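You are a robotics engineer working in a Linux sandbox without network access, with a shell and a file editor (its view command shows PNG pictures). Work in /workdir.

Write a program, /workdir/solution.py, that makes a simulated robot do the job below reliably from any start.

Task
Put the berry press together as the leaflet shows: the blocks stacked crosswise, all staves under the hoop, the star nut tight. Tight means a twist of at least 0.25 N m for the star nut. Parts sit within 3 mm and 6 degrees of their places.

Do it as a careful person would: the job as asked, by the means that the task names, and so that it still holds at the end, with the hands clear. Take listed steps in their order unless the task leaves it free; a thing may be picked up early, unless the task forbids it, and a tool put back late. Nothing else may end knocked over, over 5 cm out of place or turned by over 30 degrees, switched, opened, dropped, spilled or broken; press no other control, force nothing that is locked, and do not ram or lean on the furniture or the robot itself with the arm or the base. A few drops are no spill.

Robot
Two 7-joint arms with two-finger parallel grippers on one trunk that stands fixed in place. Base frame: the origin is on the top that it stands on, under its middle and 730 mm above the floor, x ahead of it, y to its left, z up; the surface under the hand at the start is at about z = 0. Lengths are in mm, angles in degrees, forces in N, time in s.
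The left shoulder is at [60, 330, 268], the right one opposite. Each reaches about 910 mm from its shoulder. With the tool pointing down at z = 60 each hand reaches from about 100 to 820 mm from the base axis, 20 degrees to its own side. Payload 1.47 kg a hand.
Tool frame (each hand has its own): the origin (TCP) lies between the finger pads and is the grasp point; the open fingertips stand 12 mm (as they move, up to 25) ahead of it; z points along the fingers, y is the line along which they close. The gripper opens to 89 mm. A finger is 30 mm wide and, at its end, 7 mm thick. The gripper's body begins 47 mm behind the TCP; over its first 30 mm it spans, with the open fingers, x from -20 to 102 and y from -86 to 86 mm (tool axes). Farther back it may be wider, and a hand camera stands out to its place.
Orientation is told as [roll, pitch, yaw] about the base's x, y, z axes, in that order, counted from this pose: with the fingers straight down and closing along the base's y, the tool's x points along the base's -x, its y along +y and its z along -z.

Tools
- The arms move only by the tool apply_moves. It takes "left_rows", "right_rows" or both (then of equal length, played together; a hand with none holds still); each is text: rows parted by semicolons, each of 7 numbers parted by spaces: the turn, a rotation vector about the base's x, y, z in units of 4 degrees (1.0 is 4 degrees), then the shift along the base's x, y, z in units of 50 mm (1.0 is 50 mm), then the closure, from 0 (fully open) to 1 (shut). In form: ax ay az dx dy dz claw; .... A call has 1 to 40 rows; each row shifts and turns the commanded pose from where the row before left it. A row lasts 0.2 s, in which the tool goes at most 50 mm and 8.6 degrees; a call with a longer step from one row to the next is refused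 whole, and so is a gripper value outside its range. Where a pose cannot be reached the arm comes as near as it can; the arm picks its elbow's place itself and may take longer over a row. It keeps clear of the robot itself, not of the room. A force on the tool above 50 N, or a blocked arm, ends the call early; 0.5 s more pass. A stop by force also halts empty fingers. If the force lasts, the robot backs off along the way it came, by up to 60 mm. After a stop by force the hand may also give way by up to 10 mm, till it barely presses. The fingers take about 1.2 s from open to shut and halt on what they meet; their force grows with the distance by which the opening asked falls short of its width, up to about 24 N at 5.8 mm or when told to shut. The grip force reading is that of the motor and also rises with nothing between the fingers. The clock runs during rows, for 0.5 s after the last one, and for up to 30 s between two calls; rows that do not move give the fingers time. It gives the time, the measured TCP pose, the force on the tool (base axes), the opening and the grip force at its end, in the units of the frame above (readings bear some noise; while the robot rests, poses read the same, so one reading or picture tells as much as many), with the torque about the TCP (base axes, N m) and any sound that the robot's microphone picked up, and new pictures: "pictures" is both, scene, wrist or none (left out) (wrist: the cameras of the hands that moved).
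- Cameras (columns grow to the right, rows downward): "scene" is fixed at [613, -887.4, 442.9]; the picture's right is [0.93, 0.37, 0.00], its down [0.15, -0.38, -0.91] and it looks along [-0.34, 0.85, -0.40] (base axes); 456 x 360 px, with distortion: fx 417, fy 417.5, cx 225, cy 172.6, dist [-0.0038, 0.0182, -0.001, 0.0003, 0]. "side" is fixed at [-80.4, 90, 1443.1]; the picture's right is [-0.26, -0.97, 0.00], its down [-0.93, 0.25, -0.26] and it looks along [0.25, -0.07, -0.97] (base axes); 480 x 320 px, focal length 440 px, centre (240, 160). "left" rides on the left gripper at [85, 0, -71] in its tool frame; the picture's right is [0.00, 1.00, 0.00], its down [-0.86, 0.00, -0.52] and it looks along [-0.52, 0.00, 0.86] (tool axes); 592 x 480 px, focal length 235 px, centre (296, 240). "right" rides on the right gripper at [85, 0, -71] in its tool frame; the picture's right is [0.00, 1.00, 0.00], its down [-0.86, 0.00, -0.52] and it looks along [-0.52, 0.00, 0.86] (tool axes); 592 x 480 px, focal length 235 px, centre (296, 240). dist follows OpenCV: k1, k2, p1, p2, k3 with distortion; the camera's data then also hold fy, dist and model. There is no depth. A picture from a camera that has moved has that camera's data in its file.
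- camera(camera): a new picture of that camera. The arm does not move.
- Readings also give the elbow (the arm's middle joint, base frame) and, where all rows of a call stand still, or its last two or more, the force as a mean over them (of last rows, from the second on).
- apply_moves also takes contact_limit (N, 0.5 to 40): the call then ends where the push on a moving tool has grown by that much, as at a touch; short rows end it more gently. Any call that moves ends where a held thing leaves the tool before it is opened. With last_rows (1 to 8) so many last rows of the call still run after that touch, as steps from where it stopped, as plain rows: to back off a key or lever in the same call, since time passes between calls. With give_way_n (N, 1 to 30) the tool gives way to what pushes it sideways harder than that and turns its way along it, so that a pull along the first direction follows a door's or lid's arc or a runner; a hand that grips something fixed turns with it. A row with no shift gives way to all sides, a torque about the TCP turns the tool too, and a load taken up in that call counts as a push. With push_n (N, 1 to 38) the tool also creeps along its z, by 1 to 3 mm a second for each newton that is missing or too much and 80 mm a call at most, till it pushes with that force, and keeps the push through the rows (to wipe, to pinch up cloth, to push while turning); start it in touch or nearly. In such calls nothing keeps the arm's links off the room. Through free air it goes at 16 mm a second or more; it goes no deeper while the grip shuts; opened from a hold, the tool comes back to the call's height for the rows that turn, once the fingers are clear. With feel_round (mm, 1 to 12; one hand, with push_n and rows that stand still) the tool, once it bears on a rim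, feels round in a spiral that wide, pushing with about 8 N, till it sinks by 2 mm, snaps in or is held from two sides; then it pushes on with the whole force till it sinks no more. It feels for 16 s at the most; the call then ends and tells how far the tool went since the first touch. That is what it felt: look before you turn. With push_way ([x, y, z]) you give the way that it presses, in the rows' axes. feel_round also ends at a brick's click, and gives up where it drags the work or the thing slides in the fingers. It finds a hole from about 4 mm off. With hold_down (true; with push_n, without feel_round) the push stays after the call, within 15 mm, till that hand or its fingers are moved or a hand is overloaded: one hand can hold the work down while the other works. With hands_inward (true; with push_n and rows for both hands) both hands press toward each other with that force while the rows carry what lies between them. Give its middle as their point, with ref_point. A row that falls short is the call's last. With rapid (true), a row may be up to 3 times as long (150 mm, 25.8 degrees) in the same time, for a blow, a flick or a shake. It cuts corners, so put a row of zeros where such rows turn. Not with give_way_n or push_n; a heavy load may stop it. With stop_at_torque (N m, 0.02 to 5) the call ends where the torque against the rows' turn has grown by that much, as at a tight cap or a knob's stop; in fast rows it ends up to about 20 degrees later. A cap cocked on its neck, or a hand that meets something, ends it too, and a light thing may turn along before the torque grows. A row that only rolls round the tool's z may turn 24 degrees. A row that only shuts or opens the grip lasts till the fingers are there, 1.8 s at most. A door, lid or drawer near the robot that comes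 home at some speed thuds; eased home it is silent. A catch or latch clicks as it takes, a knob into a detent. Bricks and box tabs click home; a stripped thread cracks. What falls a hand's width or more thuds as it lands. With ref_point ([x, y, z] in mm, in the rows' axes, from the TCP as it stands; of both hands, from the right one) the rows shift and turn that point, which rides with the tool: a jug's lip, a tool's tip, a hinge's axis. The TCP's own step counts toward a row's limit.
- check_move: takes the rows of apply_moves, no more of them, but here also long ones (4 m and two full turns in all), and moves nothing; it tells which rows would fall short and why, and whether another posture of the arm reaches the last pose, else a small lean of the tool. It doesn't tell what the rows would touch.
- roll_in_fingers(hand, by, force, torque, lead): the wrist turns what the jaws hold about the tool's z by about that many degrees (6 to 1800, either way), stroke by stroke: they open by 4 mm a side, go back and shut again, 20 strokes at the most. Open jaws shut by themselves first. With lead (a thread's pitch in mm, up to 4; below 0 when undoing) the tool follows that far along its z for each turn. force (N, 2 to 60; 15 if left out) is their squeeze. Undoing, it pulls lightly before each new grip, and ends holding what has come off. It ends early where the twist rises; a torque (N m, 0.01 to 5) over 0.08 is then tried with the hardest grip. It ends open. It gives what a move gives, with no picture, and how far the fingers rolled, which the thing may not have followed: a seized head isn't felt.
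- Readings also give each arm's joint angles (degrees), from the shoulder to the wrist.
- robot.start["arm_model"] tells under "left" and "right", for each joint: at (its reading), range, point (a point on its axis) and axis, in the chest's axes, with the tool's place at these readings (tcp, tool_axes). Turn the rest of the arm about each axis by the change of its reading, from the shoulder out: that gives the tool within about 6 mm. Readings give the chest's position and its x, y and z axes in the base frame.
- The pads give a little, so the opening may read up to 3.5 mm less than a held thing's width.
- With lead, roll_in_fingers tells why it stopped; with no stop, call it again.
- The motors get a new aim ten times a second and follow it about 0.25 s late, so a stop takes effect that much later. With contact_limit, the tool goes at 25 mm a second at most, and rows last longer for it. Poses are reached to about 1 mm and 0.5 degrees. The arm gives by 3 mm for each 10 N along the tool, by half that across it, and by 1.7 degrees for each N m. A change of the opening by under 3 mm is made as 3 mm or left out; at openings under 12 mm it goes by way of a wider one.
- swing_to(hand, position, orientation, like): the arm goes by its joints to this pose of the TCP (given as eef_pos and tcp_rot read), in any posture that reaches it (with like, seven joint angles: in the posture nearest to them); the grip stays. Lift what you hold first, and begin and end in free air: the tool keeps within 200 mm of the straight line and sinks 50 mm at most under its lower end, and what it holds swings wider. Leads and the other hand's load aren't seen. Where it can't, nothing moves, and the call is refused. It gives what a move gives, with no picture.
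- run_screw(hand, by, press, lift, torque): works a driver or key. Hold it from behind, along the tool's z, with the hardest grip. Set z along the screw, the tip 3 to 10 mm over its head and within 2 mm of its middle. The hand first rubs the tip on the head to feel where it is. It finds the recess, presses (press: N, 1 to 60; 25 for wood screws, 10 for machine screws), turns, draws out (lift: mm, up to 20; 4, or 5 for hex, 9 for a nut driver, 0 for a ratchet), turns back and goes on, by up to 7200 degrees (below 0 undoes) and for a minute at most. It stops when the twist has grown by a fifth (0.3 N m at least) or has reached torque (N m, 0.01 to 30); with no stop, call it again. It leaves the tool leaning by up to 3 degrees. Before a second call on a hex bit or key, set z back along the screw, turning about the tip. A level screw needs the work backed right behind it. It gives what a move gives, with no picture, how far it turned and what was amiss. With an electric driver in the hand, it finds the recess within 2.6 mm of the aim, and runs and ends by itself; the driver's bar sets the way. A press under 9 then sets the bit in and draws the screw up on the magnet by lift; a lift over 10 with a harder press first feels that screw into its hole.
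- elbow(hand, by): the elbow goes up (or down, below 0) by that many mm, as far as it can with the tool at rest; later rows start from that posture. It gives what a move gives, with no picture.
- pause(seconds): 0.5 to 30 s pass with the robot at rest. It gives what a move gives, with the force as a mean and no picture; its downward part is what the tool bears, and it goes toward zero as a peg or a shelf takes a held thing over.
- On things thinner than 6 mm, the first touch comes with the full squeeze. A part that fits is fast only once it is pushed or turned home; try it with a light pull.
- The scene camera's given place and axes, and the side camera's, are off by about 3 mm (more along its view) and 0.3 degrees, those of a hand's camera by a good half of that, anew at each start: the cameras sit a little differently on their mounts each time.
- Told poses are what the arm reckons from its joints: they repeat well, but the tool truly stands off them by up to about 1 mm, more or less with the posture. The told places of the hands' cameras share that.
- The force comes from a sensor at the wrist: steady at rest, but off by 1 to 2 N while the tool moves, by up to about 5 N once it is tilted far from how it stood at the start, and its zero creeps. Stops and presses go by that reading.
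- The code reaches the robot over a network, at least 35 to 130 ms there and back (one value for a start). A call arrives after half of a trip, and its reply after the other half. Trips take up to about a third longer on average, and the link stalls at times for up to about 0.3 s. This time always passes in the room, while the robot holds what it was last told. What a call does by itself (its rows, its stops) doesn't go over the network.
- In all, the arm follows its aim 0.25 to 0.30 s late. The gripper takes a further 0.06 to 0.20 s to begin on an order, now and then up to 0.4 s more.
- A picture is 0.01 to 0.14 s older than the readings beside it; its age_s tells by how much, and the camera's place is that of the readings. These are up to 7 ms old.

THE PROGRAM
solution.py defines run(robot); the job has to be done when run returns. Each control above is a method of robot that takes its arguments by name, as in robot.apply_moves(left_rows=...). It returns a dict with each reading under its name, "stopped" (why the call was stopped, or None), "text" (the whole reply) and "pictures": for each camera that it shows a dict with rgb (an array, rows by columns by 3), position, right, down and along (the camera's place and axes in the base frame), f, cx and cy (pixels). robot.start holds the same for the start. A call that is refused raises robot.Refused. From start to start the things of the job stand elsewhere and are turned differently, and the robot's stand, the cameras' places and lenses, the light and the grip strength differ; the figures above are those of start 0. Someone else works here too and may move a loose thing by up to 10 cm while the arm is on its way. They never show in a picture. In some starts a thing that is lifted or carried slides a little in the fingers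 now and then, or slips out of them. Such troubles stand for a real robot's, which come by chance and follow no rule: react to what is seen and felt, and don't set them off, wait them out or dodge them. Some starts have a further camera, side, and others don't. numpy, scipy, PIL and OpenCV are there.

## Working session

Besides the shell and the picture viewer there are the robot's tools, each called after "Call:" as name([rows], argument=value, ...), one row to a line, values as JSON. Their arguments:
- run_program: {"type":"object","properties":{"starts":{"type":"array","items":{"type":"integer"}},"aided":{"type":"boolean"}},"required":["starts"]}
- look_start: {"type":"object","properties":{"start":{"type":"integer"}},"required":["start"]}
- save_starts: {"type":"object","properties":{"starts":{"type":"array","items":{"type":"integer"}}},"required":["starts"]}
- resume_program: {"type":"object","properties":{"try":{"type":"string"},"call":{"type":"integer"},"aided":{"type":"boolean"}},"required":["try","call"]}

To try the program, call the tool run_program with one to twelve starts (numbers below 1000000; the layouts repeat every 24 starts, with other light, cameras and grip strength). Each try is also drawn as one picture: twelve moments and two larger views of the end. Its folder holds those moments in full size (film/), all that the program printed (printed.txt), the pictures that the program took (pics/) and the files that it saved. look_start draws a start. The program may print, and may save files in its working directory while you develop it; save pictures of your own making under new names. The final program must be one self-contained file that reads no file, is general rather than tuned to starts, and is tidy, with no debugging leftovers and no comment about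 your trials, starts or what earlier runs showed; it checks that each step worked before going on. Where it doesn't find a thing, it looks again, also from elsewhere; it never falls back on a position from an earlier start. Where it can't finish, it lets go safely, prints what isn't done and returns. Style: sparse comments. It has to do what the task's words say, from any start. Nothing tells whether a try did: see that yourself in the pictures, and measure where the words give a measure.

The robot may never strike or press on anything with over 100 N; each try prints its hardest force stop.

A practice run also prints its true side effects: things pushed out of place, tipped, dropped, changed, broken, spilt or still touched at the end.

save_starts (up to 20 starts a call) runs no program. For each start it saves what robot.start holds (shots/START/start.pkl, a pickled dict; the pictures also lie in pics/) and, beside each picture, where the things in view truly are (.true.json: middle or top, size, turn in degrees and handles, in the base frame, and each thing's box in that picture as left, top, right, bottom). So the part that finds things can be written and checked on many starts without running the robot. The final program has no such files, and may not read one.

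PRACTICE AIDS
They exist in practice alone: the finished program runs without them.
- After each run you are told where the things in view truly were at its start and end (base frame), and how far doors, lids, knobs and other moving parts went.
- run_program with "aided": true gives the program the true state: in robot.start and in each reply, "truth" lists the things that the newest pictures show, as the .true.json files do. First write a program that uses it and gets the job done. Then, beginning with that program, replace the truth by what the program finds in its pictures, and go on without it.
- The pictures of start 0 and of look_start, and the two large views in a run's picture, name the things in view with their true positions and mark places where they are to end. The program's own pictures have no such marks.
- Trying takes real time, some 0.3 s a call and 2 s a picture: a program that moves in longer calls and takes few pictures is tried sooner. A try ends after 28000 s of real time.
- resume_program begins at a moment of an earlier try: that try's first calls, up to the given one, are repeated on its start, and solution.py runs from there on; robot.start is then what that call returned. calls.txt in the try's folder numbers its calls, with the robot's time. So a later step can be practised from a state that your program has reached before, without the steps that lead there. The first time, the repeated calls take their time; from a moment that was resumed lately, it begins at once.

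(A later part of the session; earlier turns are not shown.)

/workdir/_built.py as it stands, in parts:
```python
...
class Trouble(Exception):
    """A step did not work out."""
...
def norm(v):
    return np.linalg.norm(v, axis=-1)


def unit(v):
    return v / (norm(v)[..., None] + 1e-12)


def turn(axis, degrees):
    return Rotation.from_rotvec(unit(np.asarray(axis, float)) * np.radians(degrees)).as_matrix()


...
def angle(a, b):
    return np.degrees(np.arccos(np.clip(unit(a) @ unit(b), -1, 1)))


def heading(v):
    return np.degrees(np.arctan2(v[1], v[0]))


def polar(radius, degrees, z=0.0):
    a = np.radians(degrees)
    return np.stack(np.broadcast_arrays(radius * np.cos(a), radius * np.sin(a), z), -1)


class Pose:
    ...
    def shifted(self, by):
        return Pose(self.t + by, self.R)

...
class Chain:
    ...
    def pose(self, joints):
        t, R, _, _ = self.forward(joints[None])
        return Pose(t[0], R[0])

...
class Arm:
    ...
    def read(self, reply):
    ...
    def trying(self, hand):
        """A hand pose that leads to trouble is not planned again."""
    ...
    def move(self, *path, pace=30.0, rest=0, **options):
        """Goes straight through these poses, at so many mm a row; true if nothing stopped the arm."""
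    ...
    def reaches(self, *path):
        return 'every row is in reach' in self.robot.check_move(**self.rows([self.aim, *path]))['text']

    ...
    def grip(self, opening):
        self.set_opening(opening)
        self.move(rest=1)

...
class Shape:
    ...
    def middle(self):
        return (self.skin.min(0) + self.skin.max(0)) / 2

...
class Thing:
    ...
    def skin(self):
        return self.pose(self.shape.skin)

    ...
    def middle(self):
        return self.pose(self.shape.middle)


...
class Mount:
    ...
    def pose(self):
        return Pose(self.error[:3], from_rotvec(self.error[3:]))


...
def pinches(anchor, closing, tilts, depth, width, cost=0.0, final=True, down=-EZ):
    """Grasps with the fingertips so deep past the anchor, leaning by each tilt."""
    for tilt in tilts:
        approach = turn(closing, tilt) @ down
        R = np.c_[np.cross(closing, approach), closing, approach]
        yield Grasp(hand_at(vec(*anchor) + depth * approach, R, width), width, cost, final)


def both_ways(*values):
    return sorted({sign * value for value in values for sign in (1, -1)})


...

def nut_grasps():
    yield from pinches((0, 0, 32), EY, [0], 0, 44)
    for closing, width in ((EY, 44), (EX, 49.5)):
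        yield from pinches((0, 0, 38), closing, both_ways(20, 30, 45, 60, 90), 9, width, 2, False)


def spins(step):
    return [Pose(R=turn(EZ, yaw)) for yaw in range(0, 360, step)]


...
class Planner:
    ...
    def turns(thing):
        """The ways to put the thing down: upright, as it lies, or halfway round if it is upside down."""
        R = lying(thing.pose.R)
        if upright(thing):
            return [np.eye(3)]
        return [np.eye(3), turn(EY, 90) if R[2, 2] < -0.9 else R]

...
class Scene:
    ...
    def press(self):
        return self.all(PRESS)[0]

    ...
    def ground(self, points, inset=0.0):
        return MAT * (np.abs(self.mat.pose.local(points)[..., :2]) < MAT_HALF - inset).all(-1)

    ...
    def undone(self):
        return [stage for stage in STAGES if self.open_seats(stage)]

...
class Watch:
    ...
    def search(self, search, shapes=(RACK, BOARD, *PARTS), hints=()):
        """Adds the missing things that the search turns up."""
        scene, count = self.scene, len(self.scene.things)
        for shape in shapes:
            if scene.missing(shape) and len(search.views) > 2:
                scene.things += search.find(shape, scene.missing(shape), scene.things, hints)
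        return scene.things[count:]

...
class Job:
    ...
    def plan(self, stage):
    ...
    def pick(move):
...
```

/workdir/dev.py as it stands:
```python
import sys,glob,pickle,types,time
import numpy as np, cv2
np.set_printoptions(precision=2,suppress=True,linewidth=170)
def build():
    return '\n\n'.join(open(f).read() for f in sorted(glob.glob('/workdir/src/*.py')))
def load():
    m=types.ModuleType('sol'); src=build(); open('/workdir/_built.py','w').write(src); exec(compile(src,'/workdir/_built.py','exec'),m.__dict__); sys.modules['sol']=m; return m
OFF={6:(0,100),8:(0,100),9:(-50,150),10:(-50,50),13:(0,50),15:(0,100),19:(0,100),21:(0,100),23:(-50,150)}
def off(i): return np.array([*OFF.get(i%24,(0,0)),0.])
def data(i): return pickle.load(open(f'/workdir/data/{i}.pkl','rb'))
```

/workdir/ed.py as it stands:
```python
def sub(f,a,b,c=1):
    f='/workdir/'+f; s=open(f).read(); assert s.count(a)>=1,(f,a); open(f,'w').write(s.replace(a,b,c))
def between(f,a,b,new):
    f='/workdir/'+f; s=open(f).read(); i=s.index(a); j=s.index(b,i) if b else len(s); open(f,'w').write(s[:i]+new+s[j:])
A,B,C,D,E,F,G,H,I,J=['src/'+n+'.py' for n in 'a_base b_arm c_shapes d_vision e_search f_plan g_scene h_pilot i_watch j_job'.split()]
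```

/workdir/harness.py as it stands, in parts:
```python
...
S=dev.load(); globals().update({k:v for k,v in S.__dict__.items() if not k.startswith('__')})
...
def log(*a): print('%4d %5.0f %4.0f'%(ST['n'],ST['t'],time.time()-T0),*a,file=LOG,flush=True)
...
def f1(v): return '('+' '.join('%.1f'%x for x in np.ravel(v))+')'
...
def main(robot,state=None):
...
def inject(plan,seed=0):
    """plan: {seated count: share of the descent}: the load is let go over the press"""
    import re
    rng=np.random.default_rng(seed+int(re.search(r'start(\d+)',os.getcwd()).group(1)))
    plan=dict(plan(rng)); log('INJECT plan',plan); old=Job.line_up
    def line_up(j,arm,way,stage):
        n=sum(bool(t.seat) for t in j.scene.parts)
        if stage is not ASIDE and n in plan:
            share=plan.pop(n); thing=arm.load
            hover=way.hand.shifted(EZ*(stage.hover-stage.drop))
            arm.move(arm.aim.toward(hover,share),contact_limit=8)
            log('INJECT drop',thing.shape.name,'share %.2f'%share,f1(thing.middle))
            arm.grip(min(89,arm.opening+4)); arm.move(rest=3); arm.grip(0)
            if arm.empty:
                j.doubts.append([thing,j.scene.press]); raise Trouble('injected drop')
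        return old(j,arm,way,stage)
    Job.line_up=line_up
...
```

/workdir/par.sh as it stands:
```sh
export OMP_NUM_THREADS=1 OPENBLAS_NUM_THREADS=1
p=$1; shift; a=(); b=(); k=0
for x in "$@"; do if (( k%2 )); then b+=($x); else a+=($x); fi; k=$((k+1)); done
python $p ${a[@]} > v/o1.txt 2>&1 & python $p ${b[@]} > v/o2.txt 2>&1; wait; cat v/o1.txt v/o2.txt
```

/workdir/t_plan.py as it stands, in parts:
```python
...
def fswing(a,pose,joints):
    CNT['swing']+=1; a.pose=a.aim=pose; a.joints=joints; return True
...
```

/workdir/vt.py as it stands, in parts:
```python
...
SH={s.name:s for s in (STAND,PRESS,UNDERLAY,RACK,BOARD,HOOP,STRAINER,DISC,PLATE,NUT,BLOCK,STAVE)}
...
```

```bash
cd /workdir && for s in 99 123; do n=$(grep 'CHECK hoop' runs/050_start$s/log.txt | tail -1| awk '{print $1}'); ./lg 050_start$s $n 9999 | cut -c1-190; done; echo; echo natural slips; for d in runs/04[1-9]_* runs/050_*; do echo -n "$(basename $d): "; grep -A3 'held thing left' $d/log.txt 2>/dev/null | grep -o 'TROUBLE the [a-z ]* has\|TROUBLE the [a-z]* \(hand\|arm\)' | sed 's/TROUBLE the //' | tr '\n' ';'; echo; done | grep ';'
```

```text
 740  1248 1574    refine hoop (339.8 -73.5 130.0) y48.0 t0.1 sc0.64L moved (0.5 1.1 -0.3) 0.0  True
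 740  1248 1574   CHECK hoop (339.8 -73.5 130.0) y48.0 t0.1 sc0.64L seated (0.5 0.1)  
 740  1248 1574 PLAN star nut 0.2s star nut (570.4 -358.8 20.0) y57.9 t74.5 sc0.64 right ASIDE to (355.8 -355.5 8.0) gap 30.0 30.0 cost 2.0 2.0 10.2 w 49.5 op 71.5 61.5 tilt 14 60
 746  1258 1582    refine star nut (570.3 -357.7 19.6) y-98.5 t74.7 sc0.60 moved (-0.1 1.3 -0.3) 0.7  
 753  1271 1594    load star nut (357.0 -354.0 191.0) y150.0 t0.2 sc0.18 in hand (-1.3 -0.2 -0.8) (-0.0 0.1 -0.4) 
 755  1278 1602    load star nut (355.8 -354.8 43.1) y149.7 t0.1 sc0.25 in hand (-0.9 0.3 -0.7) (0.0 0.1 0.4) 
 758  1284 1614   LOWER  calls 2 height 0.2 side (0.0 0.0)
 761  1287 1618    refine star nut (356.1 -355.0 31.5) y147.0 t0.0 sc0.54L moved (-0.1 0.0 -0.0) 3.0  True
 761  1287 1618   CHECK star nut (356.1 -355.0 31.5) y147.0 t0.0 sc0.54L aside   
 761  1287 1618 PLAN star nut 0.1s star nut (356.1 -355.0 31.5) y147.0 t0.0 sc0.54L right final to (339.8 -74.0 132.1) gap 30.0 30.0 cost 1.4 0.0 0.6 w 44 op 66 56 tilt 0 0
 770  1299 1627    refine star nut (356.0 -353.9 31.5) y145.5 t0.0 sc0.49L moved (-0.1 1.1 0.0) 1.5  
 776  1312 1645    load star nut (340.0 -73.4 205.7) y12.4 t0.1 sc0.52L in hand (-0.0 0.2 0.0) (-0.0 0.0 0.1) 
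 778  1315 1648    load star nut (339.9 -75.1 163.3) y12.2 t0.2 sc0.47L in hand (0.2 0.1 0.1) (-0.0 0.0 0.1) 
 779  1318 1654   LOWER  calls 1 height 10.4 side (0.0 0.0)
 788  1495 2097   NUT TOP 1.8413601349978421
 789  1497 2099 END undone [] robot time 1806
 889  1398 1674    refine hoop (338.8 -73.4 130.0) y132.3 t0.1 sc0.78L moved (0.1 -0.2 -0.4) 0.1  True
 889  1398 1674   CHECK hoop (338.8 -73.4 130.0) y132.3 t0.1 sc0.78L seated (0.7 0.1)  
 889  1398 1674 PLAN star nut 0.2s star nut (569.3 -357.0 19.8) y57.5 t74.3 sc0.66 right ASIDE to (354.8 -354.6 7.8) gap 30.0 30.0 cost 1.9 2.0 10.2 w 49.5 op 71.5 61.5 tilt 14 60
 895  1408 1682    refine star nut (569.3 -356.9 19.7) y-98.1 t74.5 sc0.51 moved (0.0 0.3 -0.0) 0.4  
 902  1421 1695    load star nut (355.1 -353.7 192.0) y150.1 t0.4 sc0.47 in hand (-0.1 -0.2 -0.1) (-0.0 0.0 -0.2) 
 904  1428 1703    load star nut (354.7 -354.7 43.2) y150.0 t0.2 sc0.42 in hand (-0.0 0.2 -0.1) (-0.0 0.0 0.3) 
 906  1432 1713   LOWER  calls 2 height 0.2 side (0.0 0.0)
 909  1435 1718    refine star nut (354.3 -354.6 31.3) y150.5 t0.0 sc0.57L moved (-0.3 -0.1 -0.0) 0.5  True
 909  1435 1718   CHECK star nut (354.3 -354.6 31.3) y150.5 t0.0 sc0.57L aside   
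 909  1435 1718 PLAN star nut 0.1s star nut (354.3 -354.6 31.3) y150.5 t0.0 sc0.57L right final to (339.0 -74.1 132.1) gap 30.0 30.0 cost 1.5 0.0 0.6 w 44 op 66 56 tilt 0 0
 918  1448 1728    refine star nut (353.4 -353.5 31.3) y149.4 t0.0 sc0.51L moved (-0.8 1.1 -0.0) 1.0  
 924  1460 1747    load star nut (338.4 -73.6 205.8) y12.5 t0.2 sc0.46L in hand (0.8 0.3 0.2) (0.0 -0.0 -0.1) 
 926  1463 1750    load star nut (338.4 -73.8 163.7) y12.9 t0.2 sc0.44L in hand (0.3 0.2 -0.2) (0.0 0.0 -0.0) 
 929  1467 1763   LOWER  calls 2 height 10.1 side (0.4 0.0)
 938  1646 2198   NUT TOP 1.8413601349978705
 939  1649 2200 END undone [] robot time 1909

natural slips
044_start42: right hand;stave has;
044_start44: left hand;right hand;right hand;
045_start46: left hand;right arm;right arm;left hand;left hand;
045_start47: left hand;
045_start49: right hand;
045_start53: left hand;
047_start68: left hand;right hand;right hand;right arm;right hand;
047_start70: left arm;stave has;
047_start72: right hand;right hand;
047_start75: block has;right hand;right hand;right hand;
047_start76: right hand;left hand;left hand;
047_start77: left arm;
049_start69: block has;
050_start80: left hand;
050_start82: right hand;
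050_start84: left hand;left arm;
```

```bash
cd /workdir && cat > t_rest.py <<'EOF'
from t_plan import *
import glob
def from_state(path):
    d=pickle.load(open(path,'rb'))
    class R: start=d['start']
    J=Job(R); J.scene.things[:]=[]
    for n,t,R_,sc,lv,mv,seat in d['things']:
        k=Thing(SH[n],Pose(t,R_),sc); k.level,k.moves=lv,mv; k.seat=STAGES[seat[0][0]].seats[seat[0][1]] if seat else None; J.scene.things.append(k)
    for a in J.arms: fswing(a,a.home,a.home_joints)
    return J
def lay(J,th,xy,R):
    th.pose=Pose(vec(*xy,0)-R@th.shape.middle,R)
    th.pose=th.pose.shifted(EZ*(J.scene.ground(th.skin)-th.skin[:,2]).max()); th.level=False
def fall(J,th):
    if th.shape is NUT and 60<angle(th.pose.R[:,2],EZ)<120:
        lay(J,th,th.middle[:2],turn(EZ,heading(th.pose.R[:,2]))@turn(EY,74.4)@turn(EZ,30))
def solve(J,th,verbose=False):
    st=J.scene.undone()[0]; txt=''; n0=J.scene.progress
    for k in range(9):
        t0=time.time()
        try: m=J.plan(st)
        except Trouble as e: return txt+' FAIL %.0fs'%(time.time()-t0)
        dt=time.time()-t0; dt=' (%.0fs)'%dt if dt>5 else ''
        if isinstance(m,Shove):
            txt+=' SHOVE(%s gap %.1f)'%(m.by.round(),m.pick.gap)+dt; m.thing.pose=m.thing.pose.shifted(m.by-4*unit(m.by)); m.thing.moves+=1; continue
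        final=isinstance(m.put.pose,Goal)
        txt+=' %s%s%d[w%d %d>%d]%s'%(m.thing.shape.name[:2] if m.thing is not th else '',m.arm.name[0].upper(),m.cost,m.pick.grasp.width,angle(m.pick.hand.R[:,2],-EZ),angle(m.put.hand.R[:,2],-EZ),'' if final else '*')+('!' if m.pick.gap<3 else '')+dt
        m.thing.moves+=1
        if final:
            if m.thing is th: return txt
            m.thing.pose=m.put.pose.shifted(-EZ*st.drop); m.thing.seat=m.put.pose.seat
        else: m.thing.pose=m.put.pose; fall(J,m.thing)
    return txt+' FAIL loop'
def place(J,th,rng,R,near):
    c=J.scene.press.pose.t
    others=cKDTree(np.concatenate([t.skin for t in J.scene.things if t is not th and t.shape is not UNDERLAY]))
    mids=[t.middle for t in J.scene.things if t is not th and t.shape is not UNDERLAY]
    while True:
        xy=(c+polar(rng.uniform(100,near),rng.uniform(0,360)))[:2] if near else c[:2]+rng.uniform((-260,-380),(260,380))
        lay(J,th,xy,turn(EZ,rng.uniform(0,360))@R)
        if others.query(th.skin)[0].min()>1.5 and norm(xy-c[:2])>100 and min(norm(xy-(60,330)),norm(xy-(60,-330)),norm(xy))>65+th.shape.radius*.8: return
RESTS={'up':np.eye(3),'side':turn(EY,74.4)@turn(EZ,30),'flat':turn(EY,90)@turn(EZ,30),'over':turn(EY,180)}
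if __name__=='__main__':
  for arg in sys.argv[1:]:
    kind,near,seed=arg.split(','); rng=np.random.default_rng(int(seed))
    for s,n in ((78,814),(79,665),(81,747),(82,1067)):
        for rep in range(3):
            J=from_state(f'runs/050_start{s}/ov/{n:04d}_plan.state'); th=J.scene.all(NUT)[0]; th.moves=0
            place(J,th,rng,RESTS[kind],int(near)); d=(th.middle-J.scene.press.pose.t)[:2]
            print(kind,s,th.middle[:2].round(),'r %d a %d axis %d'%(norm(d),heading(d),(heading(th.pose.R[:,2])-heading(d)+180)%360-180),solve(J,th),flush=True)
EOF
python - <<'EOF'
from ed import *
between(F,"def nut_grasps():","def spins(step)",'''def nut_grasps():
    yield from pinches((0, 0, 32), EY, [0], 0, 44)
    for closing, width in ((EY, 44), (EX, 49.5)):
        yield from pinches((0, 0, 38), closing, both_ways(20, 30, 45, 60, 90), 9, width, 2, False)
        yield from pinches((0, 0, 12), closing, both_ways(120, 135, 150, 180), 2, 26, 2, False)


''')
sub(F,"turn(EY, 90) if R[2, 2] < -0.9 else R","turn(EX, 90) if R[2, 2] < -0.9 else R")
EOF
time ./par.sh t_rest.py over,150,1 side,150,2 flat,150,3 up,150,4
```

```text
over 78 [460. -14.] r 125 a -17 axis 69  R14[w26 45>45]* L12[w49 14>60]* R1[w44 0>0]
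over 78 [285. 161.] r 147 a 112 axis 40  L14[w26 45>45]* R14[w49 14>60]* R1[w44 0>0]
over 78 [222. 101.] r 141 a 147 axis 50  R15[w26 45>45]* L13[w49 29>45]* R1[w44 0>0]
over 79 [423.  17.] r 122 a 48 axis 96  L14[w26 45>45]* L13[w49 14>60]* L1[w44 0>0]
over 79 [ 318. -221.] r 148 a -99 axis -66  R14[w26 45>45]* L14[w49 14>60]* L1[w44 0>0]
over 79 [435.   9.] r 125 a 41 axis -177  L17[w26 45>45]* L13[w49 14>60]* L1[w44 0>0]
over 81 [187. -17.] r 138 a -139 axis 109  R18[w26 60>30]* L14[w49 14>60]* L1[w44 0>0]
over 81 [284. 202.] r 129 a 93 axis -151  L19[w26 60>30]* R13[w49 14>60]* R1[w44 0>0]
over 81 [342. 203.] r 139 a 68 axis -140  L15[w26 60>30]* R12[w49 14>60]* R1[w44 0>0]
over 82 [ 391. -126.] r 143 a -44 axis -145  L15[w26 45>45]* L12[w49 14>60]* L1[w44 0>0]
over 82 [ 358. -142.] r 135 a -59 axis 160  L16[w26 45>45]* L12[w49 14>60]* L1[w44 0>0]
over 82 [375.  95.] r 148 a 54 axis 119  R14[w26 45>45]* R12[w49 14>60]* R1[w44 0>0]
flat 78 [237. -38.] r 121 a -148 axis 54  L69[w49 60>30]*! (5s) L1[w44 0>0]
flat 78 [309. 169.] r 147 a 102 axis 131  FAIL 2s
flat 78 [305. 155.] r 134 a 105 axis -104  FAIL 19s
flat 79 [297.  67.] r 148 a 107 axis 5  R15[w49 30>60]* L1[w44 0>0]
flat 79 [ 217. -149.] r 144 a -149 axis -40  L19[w49 30>60]* L1[w44 0>0]
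flat 79 [478. -49.] r 138 a 10 axis -116  FAIL 19s
flat 81 [331. 214.] r 146 a 74 axis 152  FAIL 2s
flat 81 [349. -48.] r 134 a -64 axis -140  FAIL 2s
flat 81 [392. -22.] r 137 a -43 axis 80  L30[w49 45>45]*! (7s) R1[w44 0>0]
flat 82 [177.  63.] r 142 a 141 axis 30  R32[w49 30>60]*! R1[w44 0>0]
flat 82 [266. 116.] r 143 a 99 axis 103  FAIL 15s
flat 82 [402. -87.] r 128 a -28 axis 102  FAIL 16s
side 78 [218. -26.] r 132 a -157 axis -148  FAIL 2s
side 78 [470.  -2.] r 131 a -11 axis -102  FAIL 33s
side 78 [438. -54.] r 125 a -39 axis -41  R16[w49 54>20]* R1[w44 0>0]
side 79 [447.   9.] r 134 a 38 axis 0  L19[w49 14>60]* L1[w44 0>0]
side 79 [ 254. -187.] r 142 a -128 axis -85  L25[w49 44>30]* L1[w44 0>0]
side 79 [ 237. -145.] r 125 a -146 axis 96  FAIL 27s
side 81 [176. 149.] r 138 a 146 axis -75  R34[w49 29>45]* R1[w44 0>0]
side 81 [169.  11.] r 137 a -153 axis 15  L14[w49 14>60]* L1[w44 0>0]
side 81 [414.  46.] r 125 a -12 axis 94  FAIL 27s
side 82 [397.  65.] r 141 a 39 axis -19  R55[w49 14>60]*! (8s) R1[w44 0>0]
side 82 [148.  24.] r 149 a 160 axis -45  R32[w49 29>45]*! R1[w44 0>0]
side 82 [415. -20.] r 126 a 2 axis 50  L26[w49 54>20]* R1[w44 0>0]
up 78 [194.  14.] r 147 a -175 axis 175  L7[w44 0>0]
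up 78 [405. 150.] r 140 a 62 axis -62  L9[w44 0>0]
up 78 [445. -48.] r 127 a -35 axis 35  R14[w44 0>0]
up 79 [ 267. -202.] r 147 a -120 axis 120  L1[w44 0>0]
up 79 [255.  45.] r 147 a 125 axis -125  L1[w44 0>0]
up 79 [ 262. -173.] r 126 a -129 axis 129  L12[w44 0>0]
up 81 [277. 201.] r 129 a 96 axis -96  R12[w44 0>0]
up 81 [236. -38.] r 124 a -116 axis 116  L13[w44 0>0]
up 81 [185. 170.] r 144 a 137 axis -137  R7[w44 0>0]
up 82 [266. 114.] r 141 a 99 axis -99  R2[w44 0>0]
up 82 [409. -60.] r 124 a -15 axis 15  R8[w44 0>0]
up 82 [304. 120.] r 145 a 84 axis -84  R1[w44 0>0]
real	1m50.000s
user	3m15.216s
sys	0m19.978s
```

```bash
cd /workdir && python - <<'EOF'
from ed import *
between(F,"def nut_grasps():","def spins(step)",'''def nut_grasps():
    yield from pinches((0, 0, 32), EY, [0], 0, 44)
    for closing, across, width in ((EY, EX, 44), (EX, EY, 49.5)):
        yield from pinches((0, 0, 38), closing, both_ways(20, 30, 45, 60, 90), 9, width, 2, False)
        yield from pinches((0, 0, 12), closing, both_ways(120, 135, 150, 180), 2, 26, 2, False)
        for end in (EZ, -EZ):
            yield from pinches((0, 0, 23.5), end, (0, 15), 3, NUT_HEIGHT, 4, False, across)


''')
EOF
time ./par.sh t_rest.py side,150,5 side,150,2 flat,150,3 flat,150,6 | sort
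```

```text
flat 78 [237. -38.] r 121 a -148 axis 54  L69[w49 60>30]*! (14s) L1[w44 0>0]
flat 78 [271. 131.] r 126 a 123 axis 9  R16[w49 30>60]* R1[w44 0>0]
flat 78 [277. 142.] r 133 a 118 axis 125  R14[w47 30>0]* L12[w49 29>45]* R1[w44 0>0]
flat 78 [305. 155.] r 134 a 105 axis -104  R8[w47 15>15]* R14[w49 14>60]* R1[w44 0>0]
flat 78 [309. 169.] r 147 a 102 axis 131  R9[w47 15>15]* R14[w49 14>60]* R1[w44 0>0]
flat 78 [474.  66.] r 139 a 17 axis 57  L19[w49 30>60]* L0[w44 0>0]
flat 79 [ 217. -149.] r 144 a -149 axis -40  L19[w49 30>60]* L1[w44 0>0]
flat 79 [212. -16.] r 142 a 155 axis 70  R9[w47 15>15]* L14[w49 14>60]* R1[w44 0>0]
flat 79 [287.  42.] r 129 a 114 axis 35  R16[w49 30>60]* L1[w44 0>0]
flat 79 [297.  67.] r 148 a 107 axis 5  R15[w49 30>60]* L1[w44 0>0]
flat 79 [433.  35.] r 143 a 50 axis 107  L8[w47 15>15]* L13[w49 14>60]* L1[w44 0>0]
flat 79 [478. -49.] r 138 a 10 axis -116  R8[w47 15>15]* L13[w49 14>60]* L1[w44 0>0]
flat 81 [154. 114.] r 144 a 163 axis 30  L25[w49 30>60]* L1[w44 0>0]
flat 81 [268. 220.] r 148 a 99 axis -137  R8[w47 15>15]* L13[w49 29>45]* R1[w44 0>0]
flat 81 [331. 214.] r 146 a 74 axis 152  R11[w47 30>0]* R12[w49 14>60]* R1[w44 0>0]
flat 81 [349. -48.] r 134 a -64 axis -140  L26[w47 45>15]* L12[w49 14>60]* R1[w44 0>0]
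flat 81 [392. -22.] r 137 a -43 axis 80  R8[w47 15>15]* L13[w49 14>60]* R1[w44 0>0]
flat 81 [427. 126.] r 144 a 21 axis 64  L20[w49 30>60]* R1[w44 0>0]
flat 82 [ 214. -134.] r 131 a -124 axis -22  L63[w47 45>15]*! (18s) R14[w49 29>45]* L1[w44 0>0]
flat 82 [ 330. -154.] r 134 a -72 axis 62  R24[w49 60>30]* L1[w44 0>0]
flat 82 [161.  28.] r 138 a 157 axis -155  R29[w47 45>15]* L14[w49 29>45]* R1[w44 0>0]
flat 82 [177.  63.] r 142 a 141 axis 30  R16[w47 30>0]* R14[w49 14>60]* R1[w44 0>0]
flat 82 [266. 116.] r 143 a 99 axis 103  R8[w47 15>15]* R13[w49 14>60]* R1[w44 0>0]
flat 82 [402. -87.] r 128 a -28 axis 102  L8[w47 15>15]* L12[w49 14>60]* L1[w44 0>0]
side 78 [ 391. -106.] r 140 a -69 axis -105  R11[w47 21>15]* (5s) L12[w49 14>60]* R1[w44 0>0]
side 78 [218. -26.] r 132 a -157 axis -148  FAIL 17s
side 78 [230. 114.] r 142 a 141 axis 36  R14[w49 14>60]* R1[w44 0>0]
side 78 [255. -98.] r 149 a -125 axis -150  L12[w47 21>15]* R15[w49 14>60]* L1[w44 0>0]
side 78 [438. -54.] r 125 a -39 axis -41  R16[w49 54>20]* R1[w44 0>0]
side 78 [470.  -2.] r 131 a -11 axis -102  R11[w47 21>15]* (7s) L12[w49 14>60]* R1[w44 0>0]
side 79 [ 237. -145.] r 125 a -146 axis 96  L14[w47 21>15]* (8s) R20[w49 54>20]* L1[w44 0>0]
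side 79 [ 254. -187.] r 142 a -128 axis -85  L25[w49 44>30]* L1[w44 0>0]
side 79 [ 433. -173.] r 133 a -46 axis 128  R19[w47 21>15]* L12[w49 14>60]* R1[w44 0>0]
side 79 [ 442. -179.] r 144 a -46 axis 52  L11[w47 21>15]* R13[w49 14>60]* R1[w44 0>0]
side 79 [447.   9.] r 134 a 38 axis 0  L19[w49 14>60]* L1[w44 0>0]
side 79 [466. -25.] r 133 a 21 axis 178  R34[w47 21>15]*! (6s) L14[w49 14>60]* L1[w44 0>0]
side 81 [164. 116.] r 134 a 161 axis 126  FAIL 18s
side 81 [169.  11.] r 137 a -153 axis 15  L14[w49 14>60]* L1[w44 0>0]
side 81 [176. 149.] r 138 a 146 axis -75  R34[w49 29>45]* R1[w44 0>0]
side 81 [235. 201.] r 140 a 113 axis -60  L17[w49 44>30]* R10[w44 0>0]
side 81 [414.  46.] r 125 a -12 axis 94  L11[w47 21>15]* (7s) L12[w49 14>60]* R1[w44 0>0]
side 81 [427.  74.] r 135 a 0 axis -179  L29[w47 21>15]*! (7s) L14[w49 14>60]* R1[w44 0>0]
side 82 [148.  24.] r 149 a 160 axis -45  R32[w49 29>45]*! (6s) R1[w44 0>0]
side 82 [158.   5.] r 134 a 166 axis -87  FAIL 27s
side 82 [193.  80.] r 142 a 132 axis -150  R15[w47 33>0]* (5s) R14[w49 14>60]* R1[w44 0>0]
side 82 [392.  57.] r 132 a 38 axis -149  R31[w47 47>15]* R12[w49 14>60]* R1[w44 0>0]
side 82 [397.  65.] r 141 a 39 axis -19  R55[w49 14>60]*! (17s) R1[w44 0>0]
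side 82 [415. -20.] r 126 a 2 axis 50  L26[w49 54>20]* R1[w44 0>0]
real	2m6.348s
user	3m27.391s
sys	0m17.335s
```

```bash
cd /workdir && cat >> harness.py <<'EOF'
def inject_way(plan,seed=0):
    """plan: {seated count: number of drops}: the load is let go somewhere between its pick and the press"""
    import re
    rng=np.random.default_rng(seed+int(re.search(r'start(\d+)',os.getcwd()).group(1)))
    plan=dict(plan(rng)); log('INJECT way plan',plan); old=Job.put; first={}
    S.PATIENCE=S.MOST_SEARCHES=999
    def put(j,arm,way):
        n=sum(bool(t.seat) for t in j.scene.parts)
        if plan.get(n) and isinstance(way.pose,Goal):
            thing=arm.load; src=first.setdefault(n,thing.middle)
            with arm.trying(way.hand): j.pilot.fly(arm,way.top,way.joints)
            for k in range(9):
                by=((src-thing.middle)*rng.uniform(0,1)**1.3+rng.normal(0,12,3))*(1,1,0)
                if arm.reaches(arm.aim.shifted(by)): arm.go(arm.aim.shifted(by)); break
            plan[n]-=1; ST['cnt'][n]=0
            d=(thing.middle-j.scene.press.pose.t)
            log('INJECT drop',thing.shape.name,f1(thing.middle),'r %.0f'%norm(d[:2]))
            arm.grip(min(89,arm.opening+5)); arm.move(rest=3); arm.grip(0)
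            if arm.empty:
                j.doubts.append([thing]); raise Trouble('injected drop')
        return old(j,arm,way)
    Job.put=put
EOF
cat > solution.py <<'EOF'
exec(open('/workdir/harness.py').read())
ST['limit']=9; ST['back']=4; ST['noroll']=True
def plan(r):
    k=int(os.getcwd().split('start')[-1])%3
    return [{19:4},{18:2,19:3},{0:1,7:1,19:3}][k]
inject_way(plan)
def run(robot): main(robot)
EOF
```

```text
(no output)
```

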